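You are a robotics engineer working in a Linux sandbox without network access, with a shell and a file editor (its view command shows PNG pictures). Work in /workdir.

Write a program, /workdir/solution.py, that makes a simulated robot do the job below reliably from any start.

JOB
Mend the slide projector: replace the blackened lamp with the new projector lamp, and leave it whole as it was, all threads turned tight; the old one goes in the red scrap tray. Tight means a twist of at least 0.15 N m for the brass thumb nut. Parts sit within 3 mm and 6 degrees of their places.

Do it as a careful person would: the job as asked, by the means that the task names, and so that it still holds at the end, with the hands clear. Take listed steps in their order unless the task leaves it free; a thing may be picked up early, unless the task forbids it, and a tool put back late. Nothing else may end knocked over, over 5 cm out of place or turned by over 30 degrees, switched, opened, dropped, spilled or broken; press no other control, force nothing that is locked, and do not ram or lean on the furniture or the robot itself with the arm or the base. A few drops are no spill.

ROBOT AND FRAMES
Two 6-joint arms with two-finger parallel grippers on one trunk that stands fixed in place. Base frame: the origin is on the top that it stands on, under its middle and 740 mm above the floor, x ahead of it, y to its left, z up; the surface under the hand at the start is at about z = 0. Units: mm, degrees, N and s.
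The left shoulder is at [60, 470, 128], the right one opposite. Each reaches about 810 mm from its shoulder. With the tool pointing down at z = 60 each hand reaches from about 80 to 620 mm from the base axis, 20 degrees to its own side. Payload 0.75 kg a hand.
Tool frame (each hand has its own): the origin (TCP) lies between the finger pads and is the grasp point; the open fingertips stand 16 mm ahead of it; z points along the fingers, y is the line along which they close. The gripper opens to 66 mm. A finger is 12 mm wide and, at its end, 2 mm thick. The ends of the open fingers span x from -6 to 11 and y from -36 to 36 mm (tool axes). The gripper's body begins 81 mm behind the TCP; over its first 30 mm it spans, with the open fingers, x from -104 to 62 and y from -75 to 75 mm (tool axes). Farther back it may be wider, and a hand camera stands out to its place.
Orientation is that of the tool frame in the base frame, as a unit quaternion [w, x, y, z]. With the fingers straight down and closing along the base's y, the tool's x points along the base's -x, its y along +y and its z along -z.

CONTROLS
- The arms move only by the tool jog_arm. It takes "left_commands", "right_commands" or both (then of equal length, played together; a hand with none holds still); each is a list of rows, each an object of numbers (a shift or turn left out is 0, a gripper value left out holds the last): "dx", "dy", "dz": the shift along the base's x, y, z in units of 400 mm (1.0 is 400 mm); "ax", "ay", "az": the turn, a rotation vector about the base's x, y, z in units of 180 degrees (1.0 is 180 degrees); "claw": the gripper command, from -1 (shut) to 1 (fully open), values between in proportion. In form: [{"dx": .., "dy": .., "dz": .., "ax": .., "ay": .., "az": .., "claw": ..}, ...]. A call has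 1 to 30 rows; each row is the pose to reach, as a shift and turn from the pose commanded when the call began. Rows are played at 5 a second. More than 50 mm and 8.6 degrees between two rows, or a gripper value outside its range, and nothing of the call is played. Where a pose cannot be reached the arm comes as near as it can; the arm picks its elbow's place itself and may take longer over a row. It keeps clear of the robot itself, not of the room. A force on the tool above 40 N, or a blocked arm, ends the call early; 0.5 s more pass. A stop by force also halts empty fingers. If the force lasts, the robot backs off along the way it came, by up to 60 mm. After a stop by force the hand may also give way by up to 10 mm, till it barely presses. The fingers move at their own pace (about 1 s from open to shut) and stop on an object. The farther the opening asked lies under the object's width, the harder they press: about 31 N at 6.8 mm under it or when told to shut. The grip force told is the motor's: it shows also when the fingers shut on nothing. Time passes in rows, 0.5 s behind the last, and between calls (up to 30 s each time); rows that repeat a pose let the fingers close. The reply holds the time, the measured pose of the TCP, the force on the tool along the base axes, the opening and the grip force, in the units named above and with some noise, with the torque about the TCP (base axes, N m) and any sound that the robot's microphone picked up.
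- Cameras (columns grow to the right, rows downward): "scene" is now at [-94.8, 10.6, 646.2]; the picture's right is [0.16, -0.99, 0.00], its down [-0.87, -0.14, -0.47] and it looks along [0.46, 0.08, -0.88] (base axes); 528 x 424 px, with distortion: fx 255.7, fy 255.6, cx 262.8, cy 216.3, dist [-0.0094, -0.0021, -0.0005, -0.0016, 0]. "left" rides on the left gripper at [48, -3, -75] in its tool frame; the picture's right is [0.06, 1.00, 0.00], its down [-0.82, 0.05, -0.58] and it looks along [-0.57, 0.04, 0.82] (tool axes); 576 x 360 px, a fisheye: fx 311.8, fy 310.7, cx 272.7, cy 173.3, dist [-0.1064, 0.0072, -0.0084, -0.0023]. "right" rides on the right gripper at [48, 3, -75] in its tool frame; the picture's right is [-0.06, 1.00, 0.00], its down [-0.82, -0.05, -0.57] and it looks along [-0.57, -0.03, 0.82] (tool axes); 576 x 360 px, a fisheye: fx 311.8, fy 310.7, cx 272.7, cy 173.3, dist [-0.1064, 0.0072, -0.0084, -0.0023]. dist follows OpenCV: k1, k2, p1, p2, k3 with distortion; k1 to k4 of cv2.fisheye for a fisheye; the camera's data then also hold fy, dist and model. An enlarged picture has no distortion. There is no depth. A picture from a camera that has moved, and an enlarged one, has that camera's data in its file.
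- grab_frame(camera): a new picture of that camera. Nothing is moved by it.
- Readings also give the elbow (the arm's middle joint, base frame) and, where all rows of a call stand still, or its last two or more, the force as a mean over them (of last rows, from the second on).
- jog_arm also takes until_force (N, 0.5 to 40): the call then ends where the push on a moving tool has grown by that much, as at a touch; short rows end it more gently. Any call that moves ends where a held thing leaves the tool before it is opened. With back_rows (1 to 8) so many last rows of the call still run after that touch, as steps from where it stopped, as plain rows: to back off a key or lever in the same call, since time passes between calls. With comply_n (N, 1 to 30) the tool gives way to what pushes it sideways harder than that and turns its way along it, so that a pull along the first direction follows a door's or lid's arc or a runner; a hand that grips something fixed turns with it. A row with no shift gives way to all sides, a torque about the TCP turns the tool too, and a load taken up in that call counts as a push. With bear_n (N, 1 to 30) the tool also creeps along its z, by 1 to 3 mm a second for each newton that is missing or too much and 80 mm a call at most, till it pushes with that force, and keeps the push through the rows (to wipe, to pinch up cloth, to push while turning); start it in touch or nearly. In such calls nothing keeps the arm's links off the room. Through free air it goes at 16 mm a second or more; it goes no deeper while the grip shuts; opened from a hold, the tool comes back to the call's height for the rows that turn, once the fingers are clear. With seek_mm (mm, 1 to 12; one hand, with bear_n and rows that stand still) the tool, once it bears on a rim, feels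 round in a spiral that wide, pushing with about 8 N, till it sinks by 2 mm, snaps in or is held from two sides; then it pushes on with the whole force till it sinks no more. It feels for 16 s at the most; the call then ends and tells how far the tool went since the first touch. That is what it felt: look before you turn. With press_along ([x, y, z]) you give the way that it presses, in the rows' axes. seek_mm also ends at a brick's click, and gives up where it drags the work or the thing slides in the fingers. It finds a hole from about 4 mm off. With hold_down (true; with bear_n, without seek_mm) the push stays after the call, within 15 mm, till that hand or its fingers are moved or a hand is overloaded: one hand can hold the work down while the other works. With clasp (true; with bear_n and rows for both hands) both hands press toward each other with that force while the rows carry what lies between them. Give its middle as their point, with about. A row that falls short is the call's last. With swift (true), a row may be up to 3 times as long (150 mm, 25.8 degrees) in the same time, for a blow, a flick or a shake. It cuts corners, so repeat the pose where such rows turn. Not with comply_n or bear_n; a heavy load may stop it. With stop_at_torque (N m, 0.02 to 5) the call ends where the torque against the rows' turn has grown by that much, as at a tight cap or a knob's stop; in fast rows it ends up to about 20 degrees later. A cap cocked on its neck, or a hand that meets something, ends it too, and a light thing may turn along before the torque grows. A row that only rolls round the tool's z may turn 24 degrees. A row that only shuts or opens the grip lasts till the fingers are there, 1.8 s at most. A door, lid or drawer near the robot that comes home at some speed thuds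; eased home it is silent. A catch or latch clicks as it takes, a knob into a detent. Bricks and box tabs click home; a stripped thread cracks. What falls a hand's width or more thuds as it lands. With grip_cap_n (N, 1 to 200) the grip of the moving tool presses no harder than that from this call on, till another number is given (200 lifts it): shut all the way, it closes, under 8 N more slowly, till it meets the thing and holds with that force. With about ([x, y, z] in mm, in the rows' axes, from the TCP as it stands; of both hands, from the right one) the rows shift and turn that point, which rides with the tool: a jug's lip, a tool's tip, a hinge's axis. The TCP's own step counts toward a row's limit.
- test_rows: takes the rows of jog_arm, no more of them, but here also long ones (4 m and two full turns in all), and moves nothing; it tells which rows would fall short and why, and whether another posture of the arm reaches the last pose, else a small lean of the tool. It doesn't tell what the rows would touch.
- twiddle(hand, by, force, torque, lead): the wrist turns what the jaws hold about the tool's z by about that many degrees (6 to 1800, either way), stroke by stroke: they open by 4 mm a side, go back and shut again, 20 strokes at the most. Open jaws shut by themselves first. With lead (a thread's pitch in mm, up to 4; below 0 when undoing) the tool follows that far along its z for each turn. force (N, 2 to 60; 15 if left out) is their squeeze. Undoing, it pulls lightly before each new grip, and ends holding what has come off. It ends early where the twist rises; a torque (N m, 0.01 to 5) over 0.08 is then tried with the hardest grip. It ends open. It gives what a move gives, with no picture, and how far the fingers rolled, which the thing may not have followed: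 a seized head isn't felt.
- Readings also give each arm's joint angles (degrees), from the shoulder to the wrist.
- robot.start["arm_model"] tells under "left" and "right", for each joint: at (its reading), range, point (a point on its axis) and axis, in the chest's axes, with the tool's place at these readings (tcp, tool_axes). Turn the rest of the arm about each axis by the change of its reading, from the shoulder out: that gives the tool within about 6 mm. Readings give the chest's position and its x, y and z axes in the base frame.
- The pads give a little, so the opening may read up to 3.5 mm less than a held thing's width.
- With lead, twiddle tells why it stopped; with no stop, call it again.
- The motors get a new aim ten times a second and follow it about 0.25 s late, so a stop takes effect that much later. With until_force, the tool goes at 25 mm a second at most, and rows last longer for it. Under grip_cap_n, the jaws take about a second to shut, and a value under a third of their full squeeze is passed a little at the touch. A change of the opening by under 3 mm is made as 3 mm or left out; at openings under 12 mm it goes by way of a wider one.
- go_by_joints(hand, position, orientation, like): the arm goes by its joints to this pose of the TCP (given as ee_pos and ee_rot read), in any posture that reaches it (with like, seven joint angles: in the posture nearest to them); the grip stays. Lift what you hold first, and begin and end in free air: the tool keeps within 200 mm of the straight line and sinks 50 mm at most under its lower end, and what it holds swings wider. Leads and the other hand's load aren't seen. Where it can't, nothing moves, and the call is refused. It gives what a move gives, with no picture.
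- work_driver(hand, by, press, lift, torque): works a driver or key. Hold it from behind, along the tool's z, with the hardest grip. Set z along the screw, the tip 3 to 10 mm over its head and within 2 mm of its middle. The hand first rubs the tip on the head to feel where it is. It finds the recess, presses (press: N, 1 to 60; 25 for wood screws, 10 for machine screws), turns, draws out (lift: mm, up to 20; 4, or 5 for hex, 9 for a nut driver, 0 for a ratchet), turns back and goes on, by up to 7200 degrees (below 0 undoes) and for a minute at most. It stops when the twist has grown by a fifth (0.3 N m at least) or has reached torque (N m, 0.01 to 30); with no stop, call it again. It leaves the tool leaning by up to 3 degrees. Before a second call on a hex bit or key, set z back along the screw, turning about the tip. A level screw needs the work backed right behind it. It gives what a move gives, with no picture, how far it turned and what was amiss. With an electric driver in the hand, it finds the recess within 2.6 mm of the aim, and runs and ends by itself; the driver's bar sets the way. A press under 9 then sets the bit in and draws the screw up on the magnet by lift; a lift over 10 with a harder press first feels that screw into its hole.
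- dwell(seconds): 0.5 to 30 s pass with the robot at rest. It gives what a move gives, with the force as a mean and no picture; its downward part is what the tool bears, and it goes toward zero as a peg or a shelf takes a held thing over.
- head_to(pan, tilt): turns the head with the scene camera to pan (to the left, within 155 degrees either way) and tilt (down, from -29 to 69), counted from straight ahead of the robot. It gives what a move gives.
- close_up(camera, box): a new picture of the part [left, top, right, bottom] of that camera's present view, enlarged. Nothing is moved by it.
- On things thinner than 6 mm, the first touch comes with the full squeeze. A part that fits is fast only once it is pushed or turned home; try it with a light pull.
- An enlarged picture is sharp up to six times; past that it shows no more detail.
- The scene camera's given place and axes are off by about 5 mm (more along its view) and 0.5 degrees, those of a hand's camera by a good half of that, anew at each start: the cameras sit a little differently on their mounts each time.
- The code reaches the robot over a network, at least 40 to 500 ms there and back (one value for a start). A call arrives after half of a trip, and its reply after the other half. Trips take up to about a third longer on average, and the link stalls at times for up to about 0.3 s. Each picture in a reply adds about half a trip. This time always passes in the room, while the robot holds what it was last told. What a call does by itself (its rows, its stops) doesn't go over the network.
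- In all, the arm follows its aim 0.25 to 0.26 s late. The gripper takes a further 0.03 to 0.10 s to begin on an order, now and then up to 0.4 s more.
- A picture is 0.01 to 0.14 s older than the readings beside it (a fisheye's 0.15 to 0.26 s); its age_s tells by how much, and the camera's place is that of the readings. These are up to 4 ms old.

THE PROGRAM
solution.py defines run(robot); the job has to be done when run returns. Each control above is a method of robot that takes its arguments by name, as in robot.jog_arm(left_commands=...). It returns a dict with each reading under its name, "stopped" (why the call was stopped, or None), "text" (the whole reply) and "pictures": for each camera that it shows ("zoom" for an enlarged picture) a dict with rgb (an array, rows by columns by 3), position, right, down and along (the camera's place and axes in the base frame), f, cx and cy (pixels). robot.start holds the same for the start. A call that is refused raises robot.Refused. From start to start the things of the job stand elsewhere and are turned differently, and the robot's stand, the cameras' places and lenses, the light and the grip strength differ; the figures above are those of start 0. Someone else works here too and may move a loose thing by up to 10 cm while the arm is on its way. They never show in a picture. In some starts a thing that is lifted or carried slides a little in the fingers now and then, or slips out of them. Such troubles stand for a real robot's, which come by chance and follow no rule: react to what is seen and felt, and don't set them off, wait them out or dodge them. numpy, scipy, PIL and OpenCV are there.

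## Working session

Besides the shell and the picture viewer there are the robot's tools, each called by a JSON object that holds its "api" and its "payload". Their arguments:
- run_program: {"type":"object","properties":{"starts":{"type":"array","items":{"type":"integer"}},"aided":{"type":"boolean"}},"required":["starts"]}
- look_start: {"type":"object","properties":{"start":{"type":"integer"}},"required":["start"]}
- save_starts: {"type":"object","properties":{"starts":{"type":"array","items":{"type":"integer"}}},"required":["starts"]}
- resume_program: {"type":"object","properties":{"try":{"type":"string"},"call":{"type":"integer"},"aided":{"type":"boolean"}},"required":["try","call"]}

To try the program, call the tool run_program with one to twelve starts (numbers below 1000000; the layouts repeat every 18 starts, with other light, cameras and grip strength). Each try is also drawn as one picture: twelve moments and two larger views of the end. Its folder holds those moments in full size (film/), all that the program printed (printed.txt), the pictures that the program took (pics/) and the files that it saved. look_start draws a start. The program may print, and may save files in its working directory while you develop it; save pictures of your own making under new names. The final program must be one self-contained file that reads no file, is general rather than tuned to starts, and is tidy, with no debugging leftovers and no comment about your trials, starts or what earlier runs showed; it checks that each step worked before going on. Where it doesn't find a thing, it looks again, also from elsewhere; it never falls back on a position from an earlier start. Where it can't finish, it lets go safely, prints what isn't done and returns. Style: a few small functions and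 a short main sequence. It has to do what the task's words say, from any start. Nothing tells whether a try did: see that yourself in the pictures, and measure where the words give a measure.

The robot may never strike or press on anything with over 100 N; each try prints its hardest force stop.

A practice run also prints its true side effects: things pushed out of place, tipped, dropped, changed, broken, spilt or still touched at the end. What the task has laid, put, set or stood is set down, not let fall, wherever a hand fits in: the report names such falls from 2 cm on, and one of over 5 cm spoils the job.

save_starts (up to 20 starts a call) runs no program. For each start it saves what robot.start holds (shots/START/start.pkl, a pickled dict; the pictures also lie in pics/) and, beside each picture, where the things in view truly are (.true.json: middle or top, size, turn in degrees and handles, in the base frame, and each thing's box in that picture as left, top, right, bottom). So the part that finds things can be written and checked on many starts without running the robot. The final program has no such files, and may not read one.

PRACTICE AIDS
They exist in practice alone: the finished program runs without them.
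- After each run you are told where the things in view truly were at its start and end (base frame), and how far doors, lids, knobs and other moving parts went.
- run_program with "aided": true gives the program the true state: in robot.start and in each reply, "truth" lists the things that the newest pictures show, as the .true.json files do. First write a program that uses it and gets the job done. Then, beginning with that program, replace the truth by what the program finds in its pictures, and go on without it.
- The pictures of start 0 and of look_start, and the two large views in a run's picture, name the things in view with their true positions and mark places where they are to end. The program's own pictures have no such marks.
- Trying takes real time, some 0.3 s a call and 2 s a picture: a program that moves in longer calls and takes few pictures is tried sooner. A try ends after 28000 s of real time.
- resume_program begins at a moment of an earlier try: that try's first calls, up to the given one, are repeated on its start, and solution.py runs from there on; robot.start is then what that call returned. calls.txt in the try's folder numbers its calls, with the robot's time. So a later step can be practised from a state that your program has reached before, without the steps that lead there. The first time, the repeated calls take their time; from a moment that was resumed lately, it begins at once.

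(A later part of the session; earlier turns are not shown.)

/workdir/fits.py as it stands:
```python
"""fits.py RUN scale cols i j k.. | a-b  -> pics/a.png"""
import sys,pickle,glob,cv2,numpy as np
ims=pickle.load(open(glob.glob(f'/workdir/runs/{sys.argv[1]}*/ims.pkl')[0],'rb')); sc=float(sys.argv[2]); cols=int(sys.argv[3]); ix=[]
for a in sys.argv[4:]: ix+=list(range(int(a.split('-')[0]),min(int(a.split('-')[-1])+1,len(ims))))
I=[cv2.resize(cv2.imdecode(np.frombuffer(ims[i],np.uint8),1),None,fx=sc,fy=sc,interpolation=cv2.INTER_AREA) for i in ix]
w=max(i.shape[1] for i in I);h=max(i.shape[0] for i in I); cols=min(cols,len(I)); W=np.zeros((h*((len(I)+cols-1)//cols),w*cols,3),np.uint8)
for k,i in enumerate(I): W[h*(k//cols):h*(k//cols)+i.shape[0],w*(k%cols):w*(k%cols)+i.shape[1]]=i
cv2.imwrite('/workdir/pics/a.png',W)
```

```bash
cd /workdir && awk '/STEP 10/,0' runs/029_start42/log.txt | cut -c1-210 | head -120
```

```text
===== STEP 10 put_on ['hood'] t 653.1 cpu 18
655.3 l jaws<grip<pick P[  1.3   0.3 197. ] ln[-0.2  0.1] j6 -54 lag[ 1.6 -1.8  9.7  0.3] F[-0.3, -0.2, 0.0] Mz0.0 w38.2/0.1  
656.5 l swing<swing<reach P[-34.1 -48.4 298.9] ln[-0.2  0.2] j6 -54 lag F[0.2, -0.3, -2.2] Mz0.02 w38.2/0.1  
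658.6 l swing<swing<reach B[339.9 304.2 206. ] ln[  1.  -21.1] j6 -74 lag F[4.6, -2.0, 1.5] Mz-0.05 w38.2/0.0  
  FIT73 l look<measure<grip 0.95 n357 0.0s  | hood 0.97 [ 0.   0.7 -0.4 -0.  -0.   0. ]
   -> hood [340.8 279.4  71.5] axis [-0. -0.  1.] yaw -88 err [-2.8 -1.4  1.5] tilt [0]
659.9 l jaws<grip<pick B[339.7 304.3 205.7] ln[  1.  -21.1] j6 -74 lag[-0.5  0.5  6.7  0.3] F[6.5, -1.9, 1.9] Mz-0.06 w38.2/0.1  
661.3 l go<reach<grip B[339.5 293.  170.9] ln[  0.7 -21.1] j6 -74 lag[ 0.  -3.2  2.2 -0.1] F[-0.1, -0.1, 2.0] Mz0.06 w38.2/0.0  
  FIT74 l look<measure<grip 0.95 n388 0.0s  | hood 0.98 [-0.1 -0.2  0.1  0.  -0.  -0. ]
   -> hood [340.7 279.2  71.6] axis [-0. -0.  1.] yaw -88 err [-2.7 -1.2  1.4] tilt [0]
662.9 l go<feel<grip B[339.3 288.8 162.1] ln[  0.7 -21.2] j6 -74 lag[ 0.2 -2.9  1.8 -0.1] F[0.7, 0.8, 2.7] Mz-0.08 w38.2/0.1  
663.9 l go<feel<grip B[339.1 285.1 154.2] ln[  0.8 -21.3] j6 -74 lag[ 0.5 -2.5  1.4 -0.5] F[1.1, 0.1, 2.2] Mz0.01 w38.2/0.1  
664.8 l go<feel<grip B[340.  283.4 147.2] ln[  0.8 -21.3] j6 -74 lag[-0.1 -3.1  1.7 -0.6] F[1.0, 0.5, 3.0] Mz0.03 w38.2/0.1  
665.8 l go<settle<grip B[339.8 282.5 146.8] ln[  0.4 -21.3] j6 -74 lag[ 3.6 -3.6  6.7  0.1] F[-3.6, 2.3, -1.2] Mz-0.07 w38.2/0.0  
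666.7 l go<settle<grip B[340.4 282.  149. ] ln[  0.9 -21.3] j6 -74 lag[ 3.  -2.9 11.9 -0. ] F[0.2, 1.6, -3.4] Mz-0.04 w38.2/0.0  
668.1 l jaws<grasp<grip B[341.5 281.2 150.7] ln[  1.4 -21.4] j6 -74 lag[ 1.9 -2.1 10.3 -0.2] F[3.2, -1.2, 0.0] Mz0.04 w23.8/33.3  
669.0 l jaws<grasp<grip B[341.4 281.3 150.7] ln[  1.4 -21.4] j6 -74 lag[ 2.  -2.2 10.3 -0.2] F[2.5, -2.1, -0.4] Mz0.06 w23.8/33.0  
670.8 l go<lift_out<pick B[340.5 282.3 158.7] ln[  1.5 -21.3] j6 -73 lag[ 4.3 -4.  16.8  0.1] F[1.0, 0.8, -7.1] Mz-0.02 w23.8/32.8  
671.8 l go<settle<lift_out B[340.6 281.8 159.2] ln[  1.4 -21.3] j6 -73 lag[ 4.7 -4.7  9.8 -0.2] F[-2.6, 1.2, -4.3] Mz0.03 w23.8/33.2  
672.8 l go<settle<lift_out B[340.9 281.5 158.4] ln[  1.2 -21.3] j6 -72 lag[ 4.9 -4.6 10.9 -0. ] F[-3.7, 2.6, -5.3] Mz-0.04 w23.8/32.6  
673.8 l go<settle<lift_out B[341.7 281.3 159.8] ln[  1.7 -21.5] j6 -73 lag[ 3.9 -4.2 16.9 -0.4] F[0.4, -1.3, -6.9] Mz0.03 w23.8/33.5  
675.1 l go<lift_out<pick B[340.8 281.7 180.5] ln[  1.4 -21.4] j6 -71 lag[ 3.7 -3.6 16.9  0.2] F[0.0, 1.2, -8.1] Mz-0.06 w23.8/32.9  
  FIT75 l look<lift_out<pick 0.93 n392 0.0s  | hood 0.96 [ 0.1  0.7 -0.3 -0.  -0.  -0.1]
   -> hood [341.  279.3 102.1] axis [-0. -0.  1.] yaw -88 inhand [  1.5   0.4 135.9] [ 0.38  0.01 -0.93] err [-2.  -1.3  0.9] tilt [0]
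676.8 l swing<swing<lower_in B[295.  296.3 251.5] ln[  0.4 -22.2] j6 -71 lag F[0.4, 0.2, -6.7] Mz-0.02 w23.8/32.9  
679.2 l swing<swing<lower_in P[ -1.3  -0.4 336.9] ln[21.7  0.5] j6 -54 lag F[-6.5, 8.2, -14.5] Mz0.0 w23.8/32.8  
681.2 l go<lower_in<seat P[ -1.9   0.8 297.1] ln[21.4  0.5] j6 -58 lag[-2.4  5.8 22.2 -0.1] F[6.0, -9.9, 1.4] Mz0.0 w23.5/32.9  
  FIT76 l sight<lower_in<seat 0.70 n161 0.1s  | hood 0.82 [-0.3  1.   4.1  0.5 -1.  -0.8]
682.6 l go<settle<lower_in P[ -2.8  -0.8 298.4] ln[20.9  1. ] j6 -59 lag[-6.3  4.6 22.  -0.6] F[6.5, -9.4, 1.8] Mz0.07 w23.5/33.0  
683.6 l go<settle<lower_in P[ -3.   -0.9 298.4] ln[20.8  0.9] j6 -59 lag[-6.2  4.8 22.3 -0.6] F[5.2, -8.4, 1.0] Mz0.07 w23.5/32.6  
684.5 l go<settle<lower_in P[ -3.4  -1.7 298.1] ln[20.6  0.9] j6 -59 lag[-5.6  4.4 22.8 -0.4] F[4.0, -6.6, -1.1] Mz0.08 w23.5/33.0  
685.5 l go<settle<lower_in P[ -3.5  -1.8 298.5] ln[20.5  1.1] j6 -59 lag[-1.3  6.1 23.   0.5] F[5.8, -9.8, 0.6] Mz0.0 w23.5/33.0  
686.4 l go<settle<lower_in P[ -4.   -1.5 301.3] ln[20.8  1.4] j6 -59 lag[-1.3  4.3 26.5  0.4] F[1.6, -3.0, -3.9] Mz-0.01 w23.5/32.7  
688.6 l go<feel<lower_in P[ -4.4  -0.3 295.6] ln[20.8  1.2] j6 -59 lag[-0.6  1.4 12.1 -0.3] F[0.9, -3.4, -0.2] Mz0.04 w23.5/32.9  
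689.8 l go<feel<lower_in P[ -4.1  -1.1 292.8] ln[20.7  0.8] j6 -59 lag[-3.6  0.  11.4 -0.6] F[0.2, 1.1, -2.9] Mz0.08 w23.5/33.1  
691.3 l go<feel<lower_in P[ -3.5  -2.1 292.1] ln[20.5  1. ] j6 -59 lag[-4.8  3.7 22.4 -0.3] F[5.3, -9.2, 0.2] Mz0.02 w23.5/33.1  
692.6 l go<feel<lower_in P[ -4.1  -1.5 291.4] ln[20.8  1.2] j6 -59 lag[-2.   5.1 21.4  0.2] F[6.8, -9.9, 0.4] Mz-0.01 w23.5/33.5  
696.2 l go<lower_in<seat P[ -4.9  -1.2 212.1] ln[20.8  1.4] j6 -64 lag[-0.7  1.1 20.9 -0.1] F[5.1, -8.7, -0.9] Mz0.07 w23.5/33.2  
  FIT77 l sight<lower_in<seat 0.39 n334 0.1s cam [-0.1  0.6  0.2 -0.1 -0.   0. ] | hood 0.42 [ 0.2 -0.5  2.8  1.8  0.4 -0.6]
  FIT78 l sight<sight<lower_in 0.47 n379 2.1s cam [ 1.9  5.2  1.9  0.7 -0.4  0.8] | hood 0.58 [ 2.3 -0.9  5.6 -0.6  2.   0.5]
PRINT Trouble: the projector is not where it should be lose<sight<sight<lower_in<seat<put_on
704.1 l go<recover<<module> P[ -5.   -0.6 340.9] ln[20.8  1.4] j6 -55 lag[-0.5  1.8 13.8  0.3] F[-6.0, 9.4, -12.4] Mz-0.01 w23.5/33.4  
706.3 l swing<swing<rest B[282.1 471.7 345.1] ln[ 6.6 -0.3] j6 -0 lag F[3.8, 0.0, 0.2] Mz-0.05 w23.5/33.1  
  FIT79 h look<spot<find 0.87 n697 0.1s  | projector 0.89 [-4.1 -1.   0.4 -0.2 -0.2 -0.2] | heat baffle 1.00 [-4.3 -0.9  0.2 -0.2 -0.1 -0.5] | chimney 0.75 [-1.9  1.4 -0.3 -0.  -0.1  1.2] | new lamp 0.13 [ 1.2 
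   -> projector [223.5 -24.7  87.6] axis [-0.  0.  1.] yaw -120 err [-2.5 -1.3 -0.6] tilt [0]
709.6 l swing<swing<lower_in P[-56.2   8.9 347.9] ln[18.5  4.6] j6 -50 lag F[6.1, -8.6, 6.6] Mz-0.11 w0.0/23.8 stopped (left hand): the held thing left the tool; the commanded pose is now the measured one ['sto
PRINT Trouble: the hood is not where it should be lose<by_joints<swing<swing<lower_in<seat<put_on
711.8 l jaws<recover<<module> P[-55.5   9.  346. ] ln[18.4  4.5] j6 -50 lag[-3.2  3.6 17.6 -0.3] F[0.5, -1.7, 1.8] Mz0.03 w30.0/0.0  
713.1 l go<recover<<module> P[-66.    5.5 375.2] ln[18.2  4.4] j6 -47 lag[ 1.8  1.7  9.8 -0.2] F[-6.6, 6.3, -6.5] Mz-0.02 w30.0/0.0  
715.5 l swing<swing<rest B[283.  470.9 344.2] ln[ 6.3 -0.8] j6 -0 lag F[3.6, -0.6, 3.4] Mz-0.1 w30.0/0.1  
  FIT80 h sight<find_again<recover 0.50 n637 0.1s cam [ 0.5 -0.5 -0.1 -0.  -0.  -0.1] | hood 0.32 [-4.9  0.2 -2.1 -0.7  1.1 -0.1]
  FIT81 h sight<sight<find_again 0.57 n616 1.2s cam [ 2.1 -3.3 -0.3 -0.3 -0.2 -0.1] | hood 0.36 [-4.3 -0.1 -5.  -1.2  1.8 -0.2]
  FIT82 h sight<find_again<recover 0.30 n537 0.1s cam [ 0.4  1.   0.6  0.1  0.  -0.1] | hood 0.19 [ 2.6  0.1  1.6  1.2 -3.9 -0.3]
  FIT83 h sight<sight<find_again 0.43 n554 1.3s cam [ 2.   6.2  1.9  0.5 -0.1 -0.3] | hood 0.23 [ 4.6 -1.1  3.7  2.9  0.8  1. ]
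  FIT84 h sight<find_again<recover 0.40 n593 0.1s cam [ 0.7  0.1 -0.6  0.  -0.  -0.1] | hood 0.22 [-1.9 -1.1 -3.5 -0.2  7.3 -1.4]
  FIT85 h sight<sight<find_again 0.52 n592 1.2s cam [ 3.3 -2.6  0.4 -0.2 -0.3 -0. ] | hood 0.30 [-2.  -4.4 -3.2  3.2  4.4  1.5]
  FIT86 h look<spot<find 0.30 n353 0.8s  | hood 0.37 [19.6  2.2  3.9 -2.8  2.4 10. ]
   -> hood [408.5 214.   72.6] axis [0. 0. 1.] yaw 132 err [ 2.5 -9.  -0.7] tilt [157]
  FIT87 h look<spot<find 0.33 n366 0.8s  | hood 0.39 [ 3.5 -0.8  6.5 -3.1  0.8  4.9]
   -> hood [424.7 210.6  72.6] axis [0. 0. 1.] yaw 48 err [-13.7  -5.6  -0.7] tilt [157]
  FIT88 h look<spot<find 0.19 n360 0.8s  | hood 0.26 [ 4.5  6.6 -0.7 -1.9 -0.   5.3]
   -> hood [416.8 209.2  72.6] axis [0. 0. 1.] yaw 0 err [-5.8 -4.2 -0.7] tilt [157]
726.9 l swing<swing<peer B[233.9 161.6 179.7] ln[-0.2  0.3] j6 1 lag F[0.5, -0.1, 1.8] Mz-0.06 w30.0/0.1  
  FIT89 l look<spot<find 0.55 n108 0.8s  | hood 0.71 [  6.9 -15.1   0.8  -0.1  -0.1   2.5]
   -> hood [399.9 230.2  72.6] axis [0. 0. 1.] yaw 24 err [ 11.1 -25.2  -0.7] tilt [157]
  FIT90 l look<spot<find 0.44 n140 0.8s  | hood 0.59 [ 8.5 -7.5  0.9  0.4  0.   2.4]
   -> hood [392.2 240.4  72.6] axis [0. 0. 1.] yaw 120 err [ 18.8 -35.4  -0.7] tilt [157]
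  FIT91 l look<spot<find 0.44 n121 1.1s  | hood 0.52 [14.3 -9.   3.4 -0.3  0.5  2.8]
   -> hood [403.7 244.9  72.6] axis [0. 0. 1.] yaw 168 err [  7.3 -39.9  -0.7] tilt [157]
  FIT92 l look<spot<find 0.42 n151 1.0s  | hood 0.50 [-12.8  -3.6  -4.8  -0.7   0.3  -1.8]
   -> hood [402.7 244.   72.6] axis [0. 0. 1.] yaw 72 err [  8.3 -39.   -0.7] tilt [157]
732.7 l swing<swing<peer B[210.1 205.1 258.5] ln[-0.   0.3] j6 1 lag F[0.4, 1.1, -3.1] Mz0.0 w30.0/0.1  
735.1 l swing<swing<peer P[ 45.5 -19.1 180. ] ln[-0.1 -0.2] j6 112 lag F[-3.1, 8.0, -2.7] Mz-0.05 w30.0/0.0  
  FIT93 l look<spot<find 0.41 n247 1.1s  | hood 0.57 [-28.  -12.9  -5.8  -2.1   1.7  -0.1]
   -> hood [428.7 259.3  72.6] axis [0. 0. 1.] yaw 60 err [-17.7 -54.3  -0.7] tilt [157]
  FIT94 l look<spot<find 0.29 n138 0.7s  | hood 0.36 [ -7.7 -10.7   2.5  -1.6  -1.    3.8]
   -> hood [23.1 33.5 72.6] axis [0. 0. 1.] yaw 36 err [387.9 171.5  -0.7] tilt [157]
  FIT95 l look<spot<find 0.23 n176 0.9s  | hood 0.30 [ 2.4 -6.4 -0.7  0.7  0.4 -2. ]
   -> hood [34.3 46.6 72.7] axis [0. 0. 1.] yaw 156 err [376.7 158.4  -0.7] tilt [157]
741.3 l swing<swing<rest B[282.4 471.  345.1] ln[ 6.3 -0.3] j6 -0 lag F[2.8, -0.3, 3.2] Mz0.07 w30.0/0.0  
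743.3 r swing<swing<peer B[ 170.3 -346.6  183.5] ln[-0.1  0.2] j6 -6 lag F[2.9, 2.2, 2.6] Mz0.03 w44.2/0.1  
746.3 r swing<swing<peer B[ 330.5 -337.3  182.6] ln[ 0.2 -0.3] j6 116 lag F[-3.8, -2.1, -2.1] Mz-0.06 w44.2/0.0  
749.2 r swing<swing<peer B[ 182.6 -119.9  182.8] ln[ 0.  -0.2] j6 -4 lag F[-1.3, -5.8, -1.4] Mz0.03 w44.2/0.1  
752.0 r swing<swing<peer B[325.8 -49.2 182. ] ln[ 0.2 -0.2] j6 109 lag F[-4.9, -8.2, -3.6] Mz-0.06 w44.2/0.0  
  FIT96 r look<spot<find 0.35 n195 0.8s  | hood 0.46 [-11.9  12.9   4.6   0.    1.5   4.6]
   -> hood [468.3 192.5  72.6] axis [0. 0. 1.] yaw 36 err [-57.3  12.5  -0.7] tilt [157]
  FIT97 r look<spot<find 0.35 n173 0.6s  | hood 0.49 [11.  11.1  2.5  0.3 -0.3  7.6]
   -> hood [470.6 198.5  72.6] axis [0. 0. 1.] yaw 108 err [-59.6   6.5  -0.7] tilt [157]
  FIT98 r look<spot<find 0.22 n119 0.7s  | hood 0.28 [-4.9 -5.3 -1.7 -0.  -0.2  3.8]
   -> hood [443.5 372.5  72.6] axis [0. 0. 1.] yaw 120 err [ -32.5 -167.5   -0.7] tilt [157]
757.8 r swing<swing<peer B[ 219.9 -316.9  183.4] ln[0.1 0. ] j6 -5 lag F[2.8, 3.9, 1.0] Mz0.02 w44.2/0.0  
760.7 r swing<swing<peer B[ 379.5 -317.8  182.6] ln[ 0.  -0.2] j6 114 lag F[-4.6, -1.8, -1.3] Mz-0.02 w44.2/0.0  
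763.5 r swing<swing<rest B[ 279.7 -466.   345.3] ln[5.2 4.8] j6 0 lag F[-0.3, 0.2, -4.0] Mz0.04 w44.2/0.1  
765.4 l swing<swing<peer B[218.2 316.9 181.4] ln[ 0.  -0.1] j6 2 lag F[0.9, -1.0, 1.7] Mz-0.08 w30.0/0.1  
  FIT99 l look<spot<find 0.59 n184 0.4s  | hood 0.72 [18.5 21.2  2.8 -0.4  0.1  2.7]
   -> hood [693.3   5.   72.6] axis [0. 0. 1.] yaw 48 err [-282.3  200.    -0.7] tilt [157]
  FIT100 l look<spot<find 0.58 n295 0.6s  | hood 0.70 [-3.4 12.9 -1.2  1.5 -1.6 -4. ]
   -> hood [555.1 104.   72.6] axis [0. 0. 1.] yaw 48 err [-144.1  101.    -0.7] tilt [157]
  FIT101 l look<spot<find 0.56 n322 0.7s  | hood 0.70 [-8.7  0.8 -9.7  2.  -0.6  1. ]
   -> hood [572.1 107.3  72.6] axis [0. 0. 1.] yaw 132 err [-161.1   97.7   -0.7] tilt [157]
  FIT102 l look<spot<find 0.60 n175 0.6s  | hood 0.74 [  5.8  34.  -10.1  -0.9  -1.4  -4.9]
   -> hood [586.4  80.9  72.6] axis [0. 0. 1.] yaw 72 err [-175.4  124.1   -0.7] tilt [157]
771.7 l swing<swing<peer B[249.  158.  181.2] ln[0.  0.1] j6 116 lag F[-1.6, 4.6, -2.6] Mz-0.05 w30.0/0.1  
774.7 l swing<swing<rest B[282.5 470.9 344.8] ln[ 6.4 -0.4] j6 0 lag F[-0.7, -0.9, -3.4] Mz0.07 w30.0/0.2  
777.2 r swing<swing<peer B[  88.2 -349.7  182.9] ln[0.1 0.3] j6 -6 lag F[1.6, 2.6, 2.5] Mz0.02 w44.2/0.1  
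780.2 r swing<swing<peer B[ 222.2 -265.   182.4] ln[ 0.  -0.2] j6 120 lag F[-3.1, -2.1, -2.4] Mz-0.04 w44.2/0.1  
783.1 r swing<swing<rest B[ 279.9 -464.9  344.5] ln[5.2 4.5] j6 0 lag F[0.4, -0.2, -4.2] Mz0.06 w44.2/0.1  
785.6 l swing<swing<peer B[ 86.9 349.6 181.9] ln[-0.1 -0. ] j6 2 lag F[2.0, -2.5, 2.1] Mz-0.11 w30.0/0.1  
  FIT103 l look<spot<find 0.14 n66 0.5s  | hood 0.14 [-1.6  2.1  0.  -0.1 -0.1 -1.3]
   -> hood [189.4 524.7  72.6] axis [0. 0. 1.] yaw 120 err [ 221.6 -319.7   -0.7] tilt [157]
  FIT104 l look<spot<find 0.06 n65 0.4s  | hood 0.06 [-1.  -3.  -0.7  0.2 -0.  -0.1]
   -> hood [198.3 529.4  72.6] axis [0. 0. 1.] yaw 48 err [ 212.7 -324.4   -0.7] tilt [157]
  FIT105 l look<spot<find 0.08 n38 0.4s  | hood 0.11 [-0.5  0.9  0.   0.   0.   0.1]
   -> hood [196.2 535.9  72.6] axis [0. 0. 1.] yaw 0 err [ 214.8 -330.9   -0.7] tilt [157]
  FIT106 l look<spot<find 0.07 n30 0.4s  | hood 0.07 [-3.   5.3 -0.  -0.  -0.   0. ]
   -> hood [194.4 530.5  72.6] axis [0. 0. 1.] yaw 168 err [ 216.6 -325.5   -0.7] tilt [157]
790.5 l swing<swing<peer B[ 26.5 200.2 181.3] ln[ 0.1 -0. ] j6 122 lag F[0.7, 4.2, -1.9] Mz-0.06 w30.0/0.0  
PRINT Trouble: the hood is not to be found find<find_again<recover
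792.5 l jaws<recover<<module> B[ 26.  199.7 181.4] ln[-0.   0.1] j6 122 lag[-0.8 -4.6  5.4  0. ] F[0.6, 0.3, 0.0] Mz-0.01 w40.0/0.0  
794.0 l go<recover<<module> B[ 25.9 199.  215.7] ln[-0.  0.] j6 122 lag[-0.4 -1.7 10.4 -0.1] F[0.0, 0.9, -3.6] Mz0.02 w40.0/0.0  
```

View /workdir/runs/029_start42/film.png

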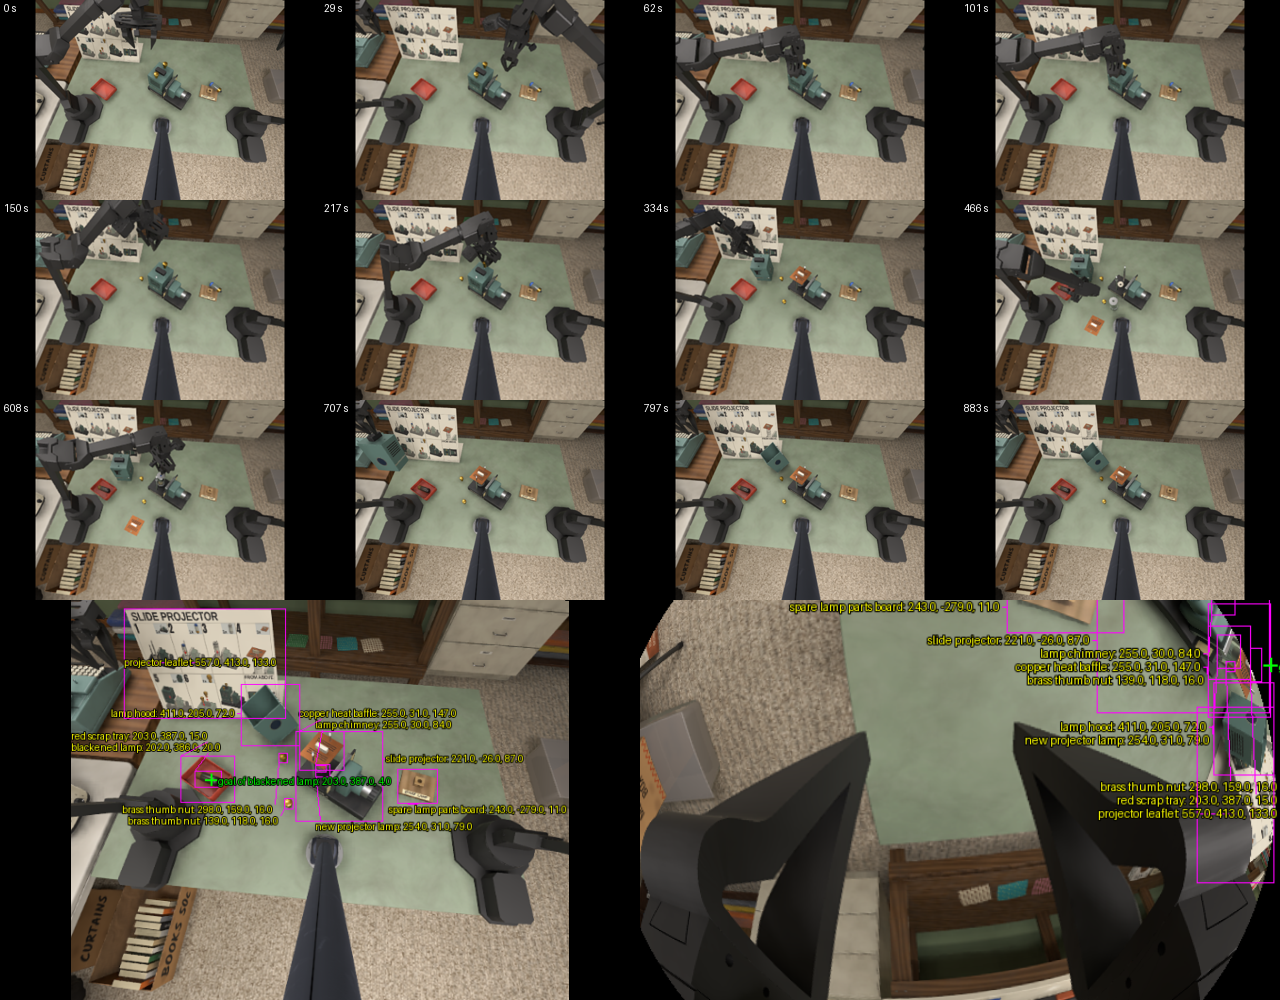

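```bash
cd /workdir && python3 fits.py 029_start42 0.75 3 74 75 76 77 78 79; cat src/d_shapes.py
```

```text
# ---------------------------------------------------------------- the things
# The projector's frame has its origin on the table under the lamp, with x toward the lens.
# Every other thing has its origin in the middle of its underside.

Hold = namedtuple('Hold', 'T width')        # the tool's pose in a thing's frame, and what the jaws then span
DOWN = np.diag([-1., 1, -1, 1])             # a tool that points down
TIPS = np.array([2.5, 0, 15.8])             # the middle between the fingertips


class Shape:
    """Pieces to be seen, and boxes (low corner, high corner) to keep clear of."""

    def __init__(self, pieces, boxes=None):
        self.pieces = pieces
        self.boxes = np.array(boxes or bounds(pieces), float)
        self.skin = np.vstack([skin(*b) for b in self.boxes])
        low, high = self.skin.min(0), self.skin.max(0)
        self.centre, self.size = (low + high) / 2, high - low

    def distance(self, pts):
        far = np.linalg.norm(np.maximum(np.abs(pts - self.centre) - self.size / 2, 0), axis=1)
        near = pts[far < 40, None]
        out = np.maximum(self.boxes[:, 0] - near, near - self.boxes[:, 1])
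        far[far < 40] = (np.linalg.norm(np.maximum(out, 0), axis=2) + np.minimum(out.max(2), 0)).min(1)
        return far


class Thing(Shape):
    """T is its pose on what it is `on`: an arm, the projector, or None for the table.

    period: the turn after which it looks the same (0 if round); rests: how it can lie about;
    seat: its place on the projector; mouths: heights over the seat at which it meets something that it must fit."""

    def __init__(self, name, pieces, tint, period, rests=(np.eye(4),), boxes=None,
                 seat=None, mouths=(), holds=(), side_holds=(), squeeze=20, weight=0.):
        super().__init__(pieces, boxes)
        self.name, self.tint, self.period, self.rests = name, tint, period, rests
        self.seat, self.mouths, self.holds, self.side_holds = seat, mouths, holds, side_holds
        self.squeeze, self.weight = squeeze, weight
        self.corners = np.vstack([s.pts for s in pieces])
        self.on, self.T, self.lost = None, None, False

    def now(self):
        return self.T if self.on is None else self.on.now() @ self.T

    def put_at(self, T, on):
        self.on, self.T = on, T if on is None else inv(on.now()) @ T

    def middle(self):
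        return apply(self.now(), self.centre)

    def resting(self, place, yaw, rest):
        """Its pose on the table with its middle over that place."""
        return flat(*place[:2], 0, yaw) @ pose(-apply(rest, self.centre) * (1, 1, 0)) @ rest

    def upright(self):
        return self.now()[2, 2] > 0.8


def bounds(pieces):
    return [(s.pts.min(0), s.pts.max(0)) for s in pieces if isinstance(s, Solid)]


def skin(low, high, step=16):
    """Points on a box."""
    grid = np.stack(np.meshgrid(*[np.linspace(a, b, int((b - a) / step) + 2) for a, b in zip(low, high)]), -1).reshape(-1, 3)
    return grid[(np.isclose(grid, low) | np.isclose(grid, high)).any(1)]


def blocks(*spans):
    return Shape([box(*s) for s in spans])


def from_above(depth, width, yaws, tilts=(0,), tips=TIPS):
    """Holds with the fingertips down to this height of the thing."""
    return [Hold(flat(0, 0, depth + abs(tilt) / 12, yaw) @ DOWN @ spin(1, tilt) @ pose(-tips), width)
            for tilt in tilts for yaw in yaws]


def from_side(places, past=(8, 4)):
    """Holds across a round thing at (height, width), with the fingertips so far past its axis."""
    return [Hold(flat(0, 0, height) @ spin(1, 90 + tilt) @ spin(2, flip) @ pose(p * UP - TIPS), width)
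            for p in past for height, width in places for tilt, flip in ((0, 180), (0, 0), (-20, 180), (-20, 0), (20, 180))]


def lying(radius):
    return pose(radius * UP) @ spin(1, 90)


def rounded(x, y, r, z):
    corners = np.repeat([(1, 1, 0), (-1, 1, 0), (-1, -1, 0), (1, -1, 0)], 4, 0)
    return corners * (x - r, y - r, 0) + ring(r, z, n=16)


def make_projector():
    body = [box((-58.8, 190.8), (-58.8, 58.8), (0, 34), 4, tint='dark'), box((59, 72), (-45, 45), (30, 125), 2.5),
            box((72, 116), (-36, 36), (26, 120), 7.7, tint='teal'), box((62.2, 68), (-74.8, 74.8), (64, 111.7)),
            lathe([(27, 110), (27, 146.2)], (0, 84), 'x', tint='teal'), lathe([(24, 140), (24, 168)], (0, 84), 'x'),
            lathe([(25, 167), (25, 186)], (0, 84), 'x', tint='dark')]
    posts = [lathe(profile, (0, y), n=16) for y in (-38, 38)
             for profile in ([(5.5, 34), (5.5, 139)], [(2.9, 139), (2.9, 173.5), (2.3, 174.4)])]
    socket = [lathe([(19, 34), (19, 46)]), Mark(ring(6.3, 44), UP)]
    return Thing('projector', body + posts + socket, 'teal', 360)


def make_nut(y):
    pieces = [lathe([(11.7, 19.5), (11.7, 31)], tint='brass'), lathe([(6.5, 0), (6.5, 19.6)], tint='brass')]
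    return Thing('thumb nut', pieces, 'brass', 0, (np.eye(4), lying(6.5) @ spin(1, -15)), seat=flat(0, y, 162), mouths=(12.4,),
                 holds=from_above(13, 23.4, (0, 90, 180, 270), tips=TIPS * UP), side_holds=from_side([(25, 23.4)], (6,)))


def make_hood():
    pieces = [box((-47, 47), (-53, 53), (0, 128), tint='teal'), box((-28, 28), (-12, 12), (127, 145.3), 3, tint='dark')]
    tilts = (0, -12, 12, -22, 22, -32, 32)
    return Thing('hood', pieces, 'teal', 180, seat=flat(0, 0, 34), mouths=(107, 15), squeeze=200, weight=1.,
                 holds=from_above(131.5, 24, (0, 180), tilts) + from_above(131.5, 56, (90, 270), tilts[1:]))


def make_baffle():
    slots = [Mark([(-30, y - 0.9, 1.5), (30, y - 0.9, 1.5), (30, y + 0.9, 1.5), (-30, y + 0.9, 1.5)], UP)
             for y in (-26, -20, -14, 14, 20, 26)]
    pieces = [box((-41, 41), (-47, 47), (0, 1.5), tint='copper'), box((-18, 18), (-6, 6), (0, 17), 2)] + slots
    return Thing('heat baffle', pieces, 'copper', 180, seat=flat(0, 0, 139), mouths=(35.4,), squeeze=200,
                 holds=from_above(5, 12, (0, 180), (0, -12, 12)))


def make_chimney():
    pieces = [lathe([(23, 0), (23, 26.3)]), Mark(ring(20, 26.3), UP), lathe([(22.3, 26.5), (22.3, 73)], hides=False, shows=False),
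              lathe([(22.9, 73), (22.9, 96.5), (22.5, 100.5)], sharp=50), Mark(ring(5.8, 100.5), UP),
              lathe([(22, 99), (22, 100)], tint='steel', shows=False)]
    return Thing('chimney', pieces, 'steel', 0, (np.eye(4), lying(23)), seat=flat(0, 0, 34), mouths=(84, 12),
                 holds=from_above(80, 45.5, (70, 110, 250, 290), (0, -12, 12)), side_holds=from_side([(45, 45), (15, 46)]))


def make_lamp(name, dome):
    pieces = [lathe([(3.9, 0), (5.9, 2.8), (5.9, 11.5)], n=16), lathe([(14.4, 11.5), (14.4, 27.7)], tint='brass'),
              lathe([(14.4, 27.7), (16, 32), (16, 73)], hides=dome == 'dark'),
              lathe([(16, 73), (15.2, 80), (10.8, 85), (1, 87.5)], tint=dome)]
    return Thing(name, pieces, 'brass' if dome == 'dark' else dome, 0, (lying(18),), seat=flat(0, 0, 35), mouths=(11,), squeeze=28,
                 holds=from_above(65, 32, (70, 110, 250, 290)),
                 side_holds=from_side([(38, 32), (20, 28.8), (45, 32), (56, 32), (67, 32)]))


def make_tray():
    pieces = [Solid(np.vstack([rounded(64, 49, 9, 0), rounded(65, 50, 9, 29.5)]), 'red', sharp=100, hides=False),
              Mark(rounded(62, 47, 6, 30), UP)]
    walls = [((-65, -50, 0), (-62, 50, 30)), ((62, -50, 0), (65, 50, 30)), ((-65, -50, 0), (65, -47, 30)), ((-65, 47, 0), (65, 50, 30))]
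    return Thing('scrap tray', pieces, 'red', 180, boxes=walls + [((-65, -50, 0), (65, 50, 3))])


def make_board():
    pieces = [box((-55, 55), (-45, 45), (0, 7.6), tint='wood'), box((-15, 15), (-7, 23), (7.6, 20.8), tint='wood'),
              Mark(ring(6.7, 20.8, (0, 8)), UP)]
    return Thing('lamp board', pieces, 'wood', 360)


# ---------------------------------------------------------------- the robot's own shape

def make_finger(side):
    """A finger in the tool's frame, with the jaws shut; it is seen a little too thick, so that it hides its own edges."""
    z = np.r_[np.linspace(15.8, -50, 9), -78]
    x0, x1, y0, y1 = (np.interp(-z, (-15.8, 50), ends) for ends in ((-0.9, -24.7), (8.7, 24.1), (0, 6.5), (1.8, 23.1)))
    corners = np.array([[(x, side * y, h) for x in (a, b) for y in (c, d)] for a, b, c, d, h in zip(x0, x1, y0, y1, z)])
    finger = Shape([Solid(np.vstack([corners[[0, -2, -1]].reshape(-1, 3) + d for d in product((-1, 1), (-0.8, 0.8), (0.6,))]))],
                   [(corners[i:i + 2].min((0, 1)), corners[i:i + 2].max((0, 1))) for i in range(9)])
    finger.skin = np.vstack([corners, (corners[:, :2] + corners[:, 2:]).repeat(2, 1) / 2]).reshape(-1, 3)
    finger.exact = [Solid(corners[[0, -2]].reshape(-1, 3), sharp=100)]
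    return finger


FINGERS = {side: make_finger(side) for side in (-1, 1)}
HAND = blocks(((-22, 24), (-75, 75), (-112, -78)), ((-28, 28), (-32, 32), (-230, -105)),
              ((-106, -20), (-24, 24), (-142, -92)), ((20, 62), (-10, 10), (-100, -70)))
FOREARM, UPPER_ARM = blocks(((-35, 35), (-35, 35), (-30, 320))), blocks(((-40, 40), (-35, 35), (165, 330)))
POLE = Shape([Solid([(x - z * 0.3, y, z) for x in (-26, 26) for y in (-26, 26) for z in (0, 520)]), box((-48, 48), (-48, 48), (0, 20))],
             [((-48, -48, 0), (48, 48, 20))] + [((-50 - z * 0.3, -26, z), (26 - z * 0.3, 26, z + 80)) for z in range(0, 640, 80)])
FOOT = blocks(((-105, 105), (-45, 45), (-128, -103)), ((-75, 75), (-100, 100), (-128, -103)),
              ((-60, 60), (-60, 60), (-128, 60)), ((-210, -50), (-50, 50), (-128, -45)))
FOOT = Shape(FOOT.pieces, [*FOOT.boxes, ((-76, -76, -128), (76, 76, 62)), ((-100, -100, -128), (100, 100, -30))])    # the arms keep off
```

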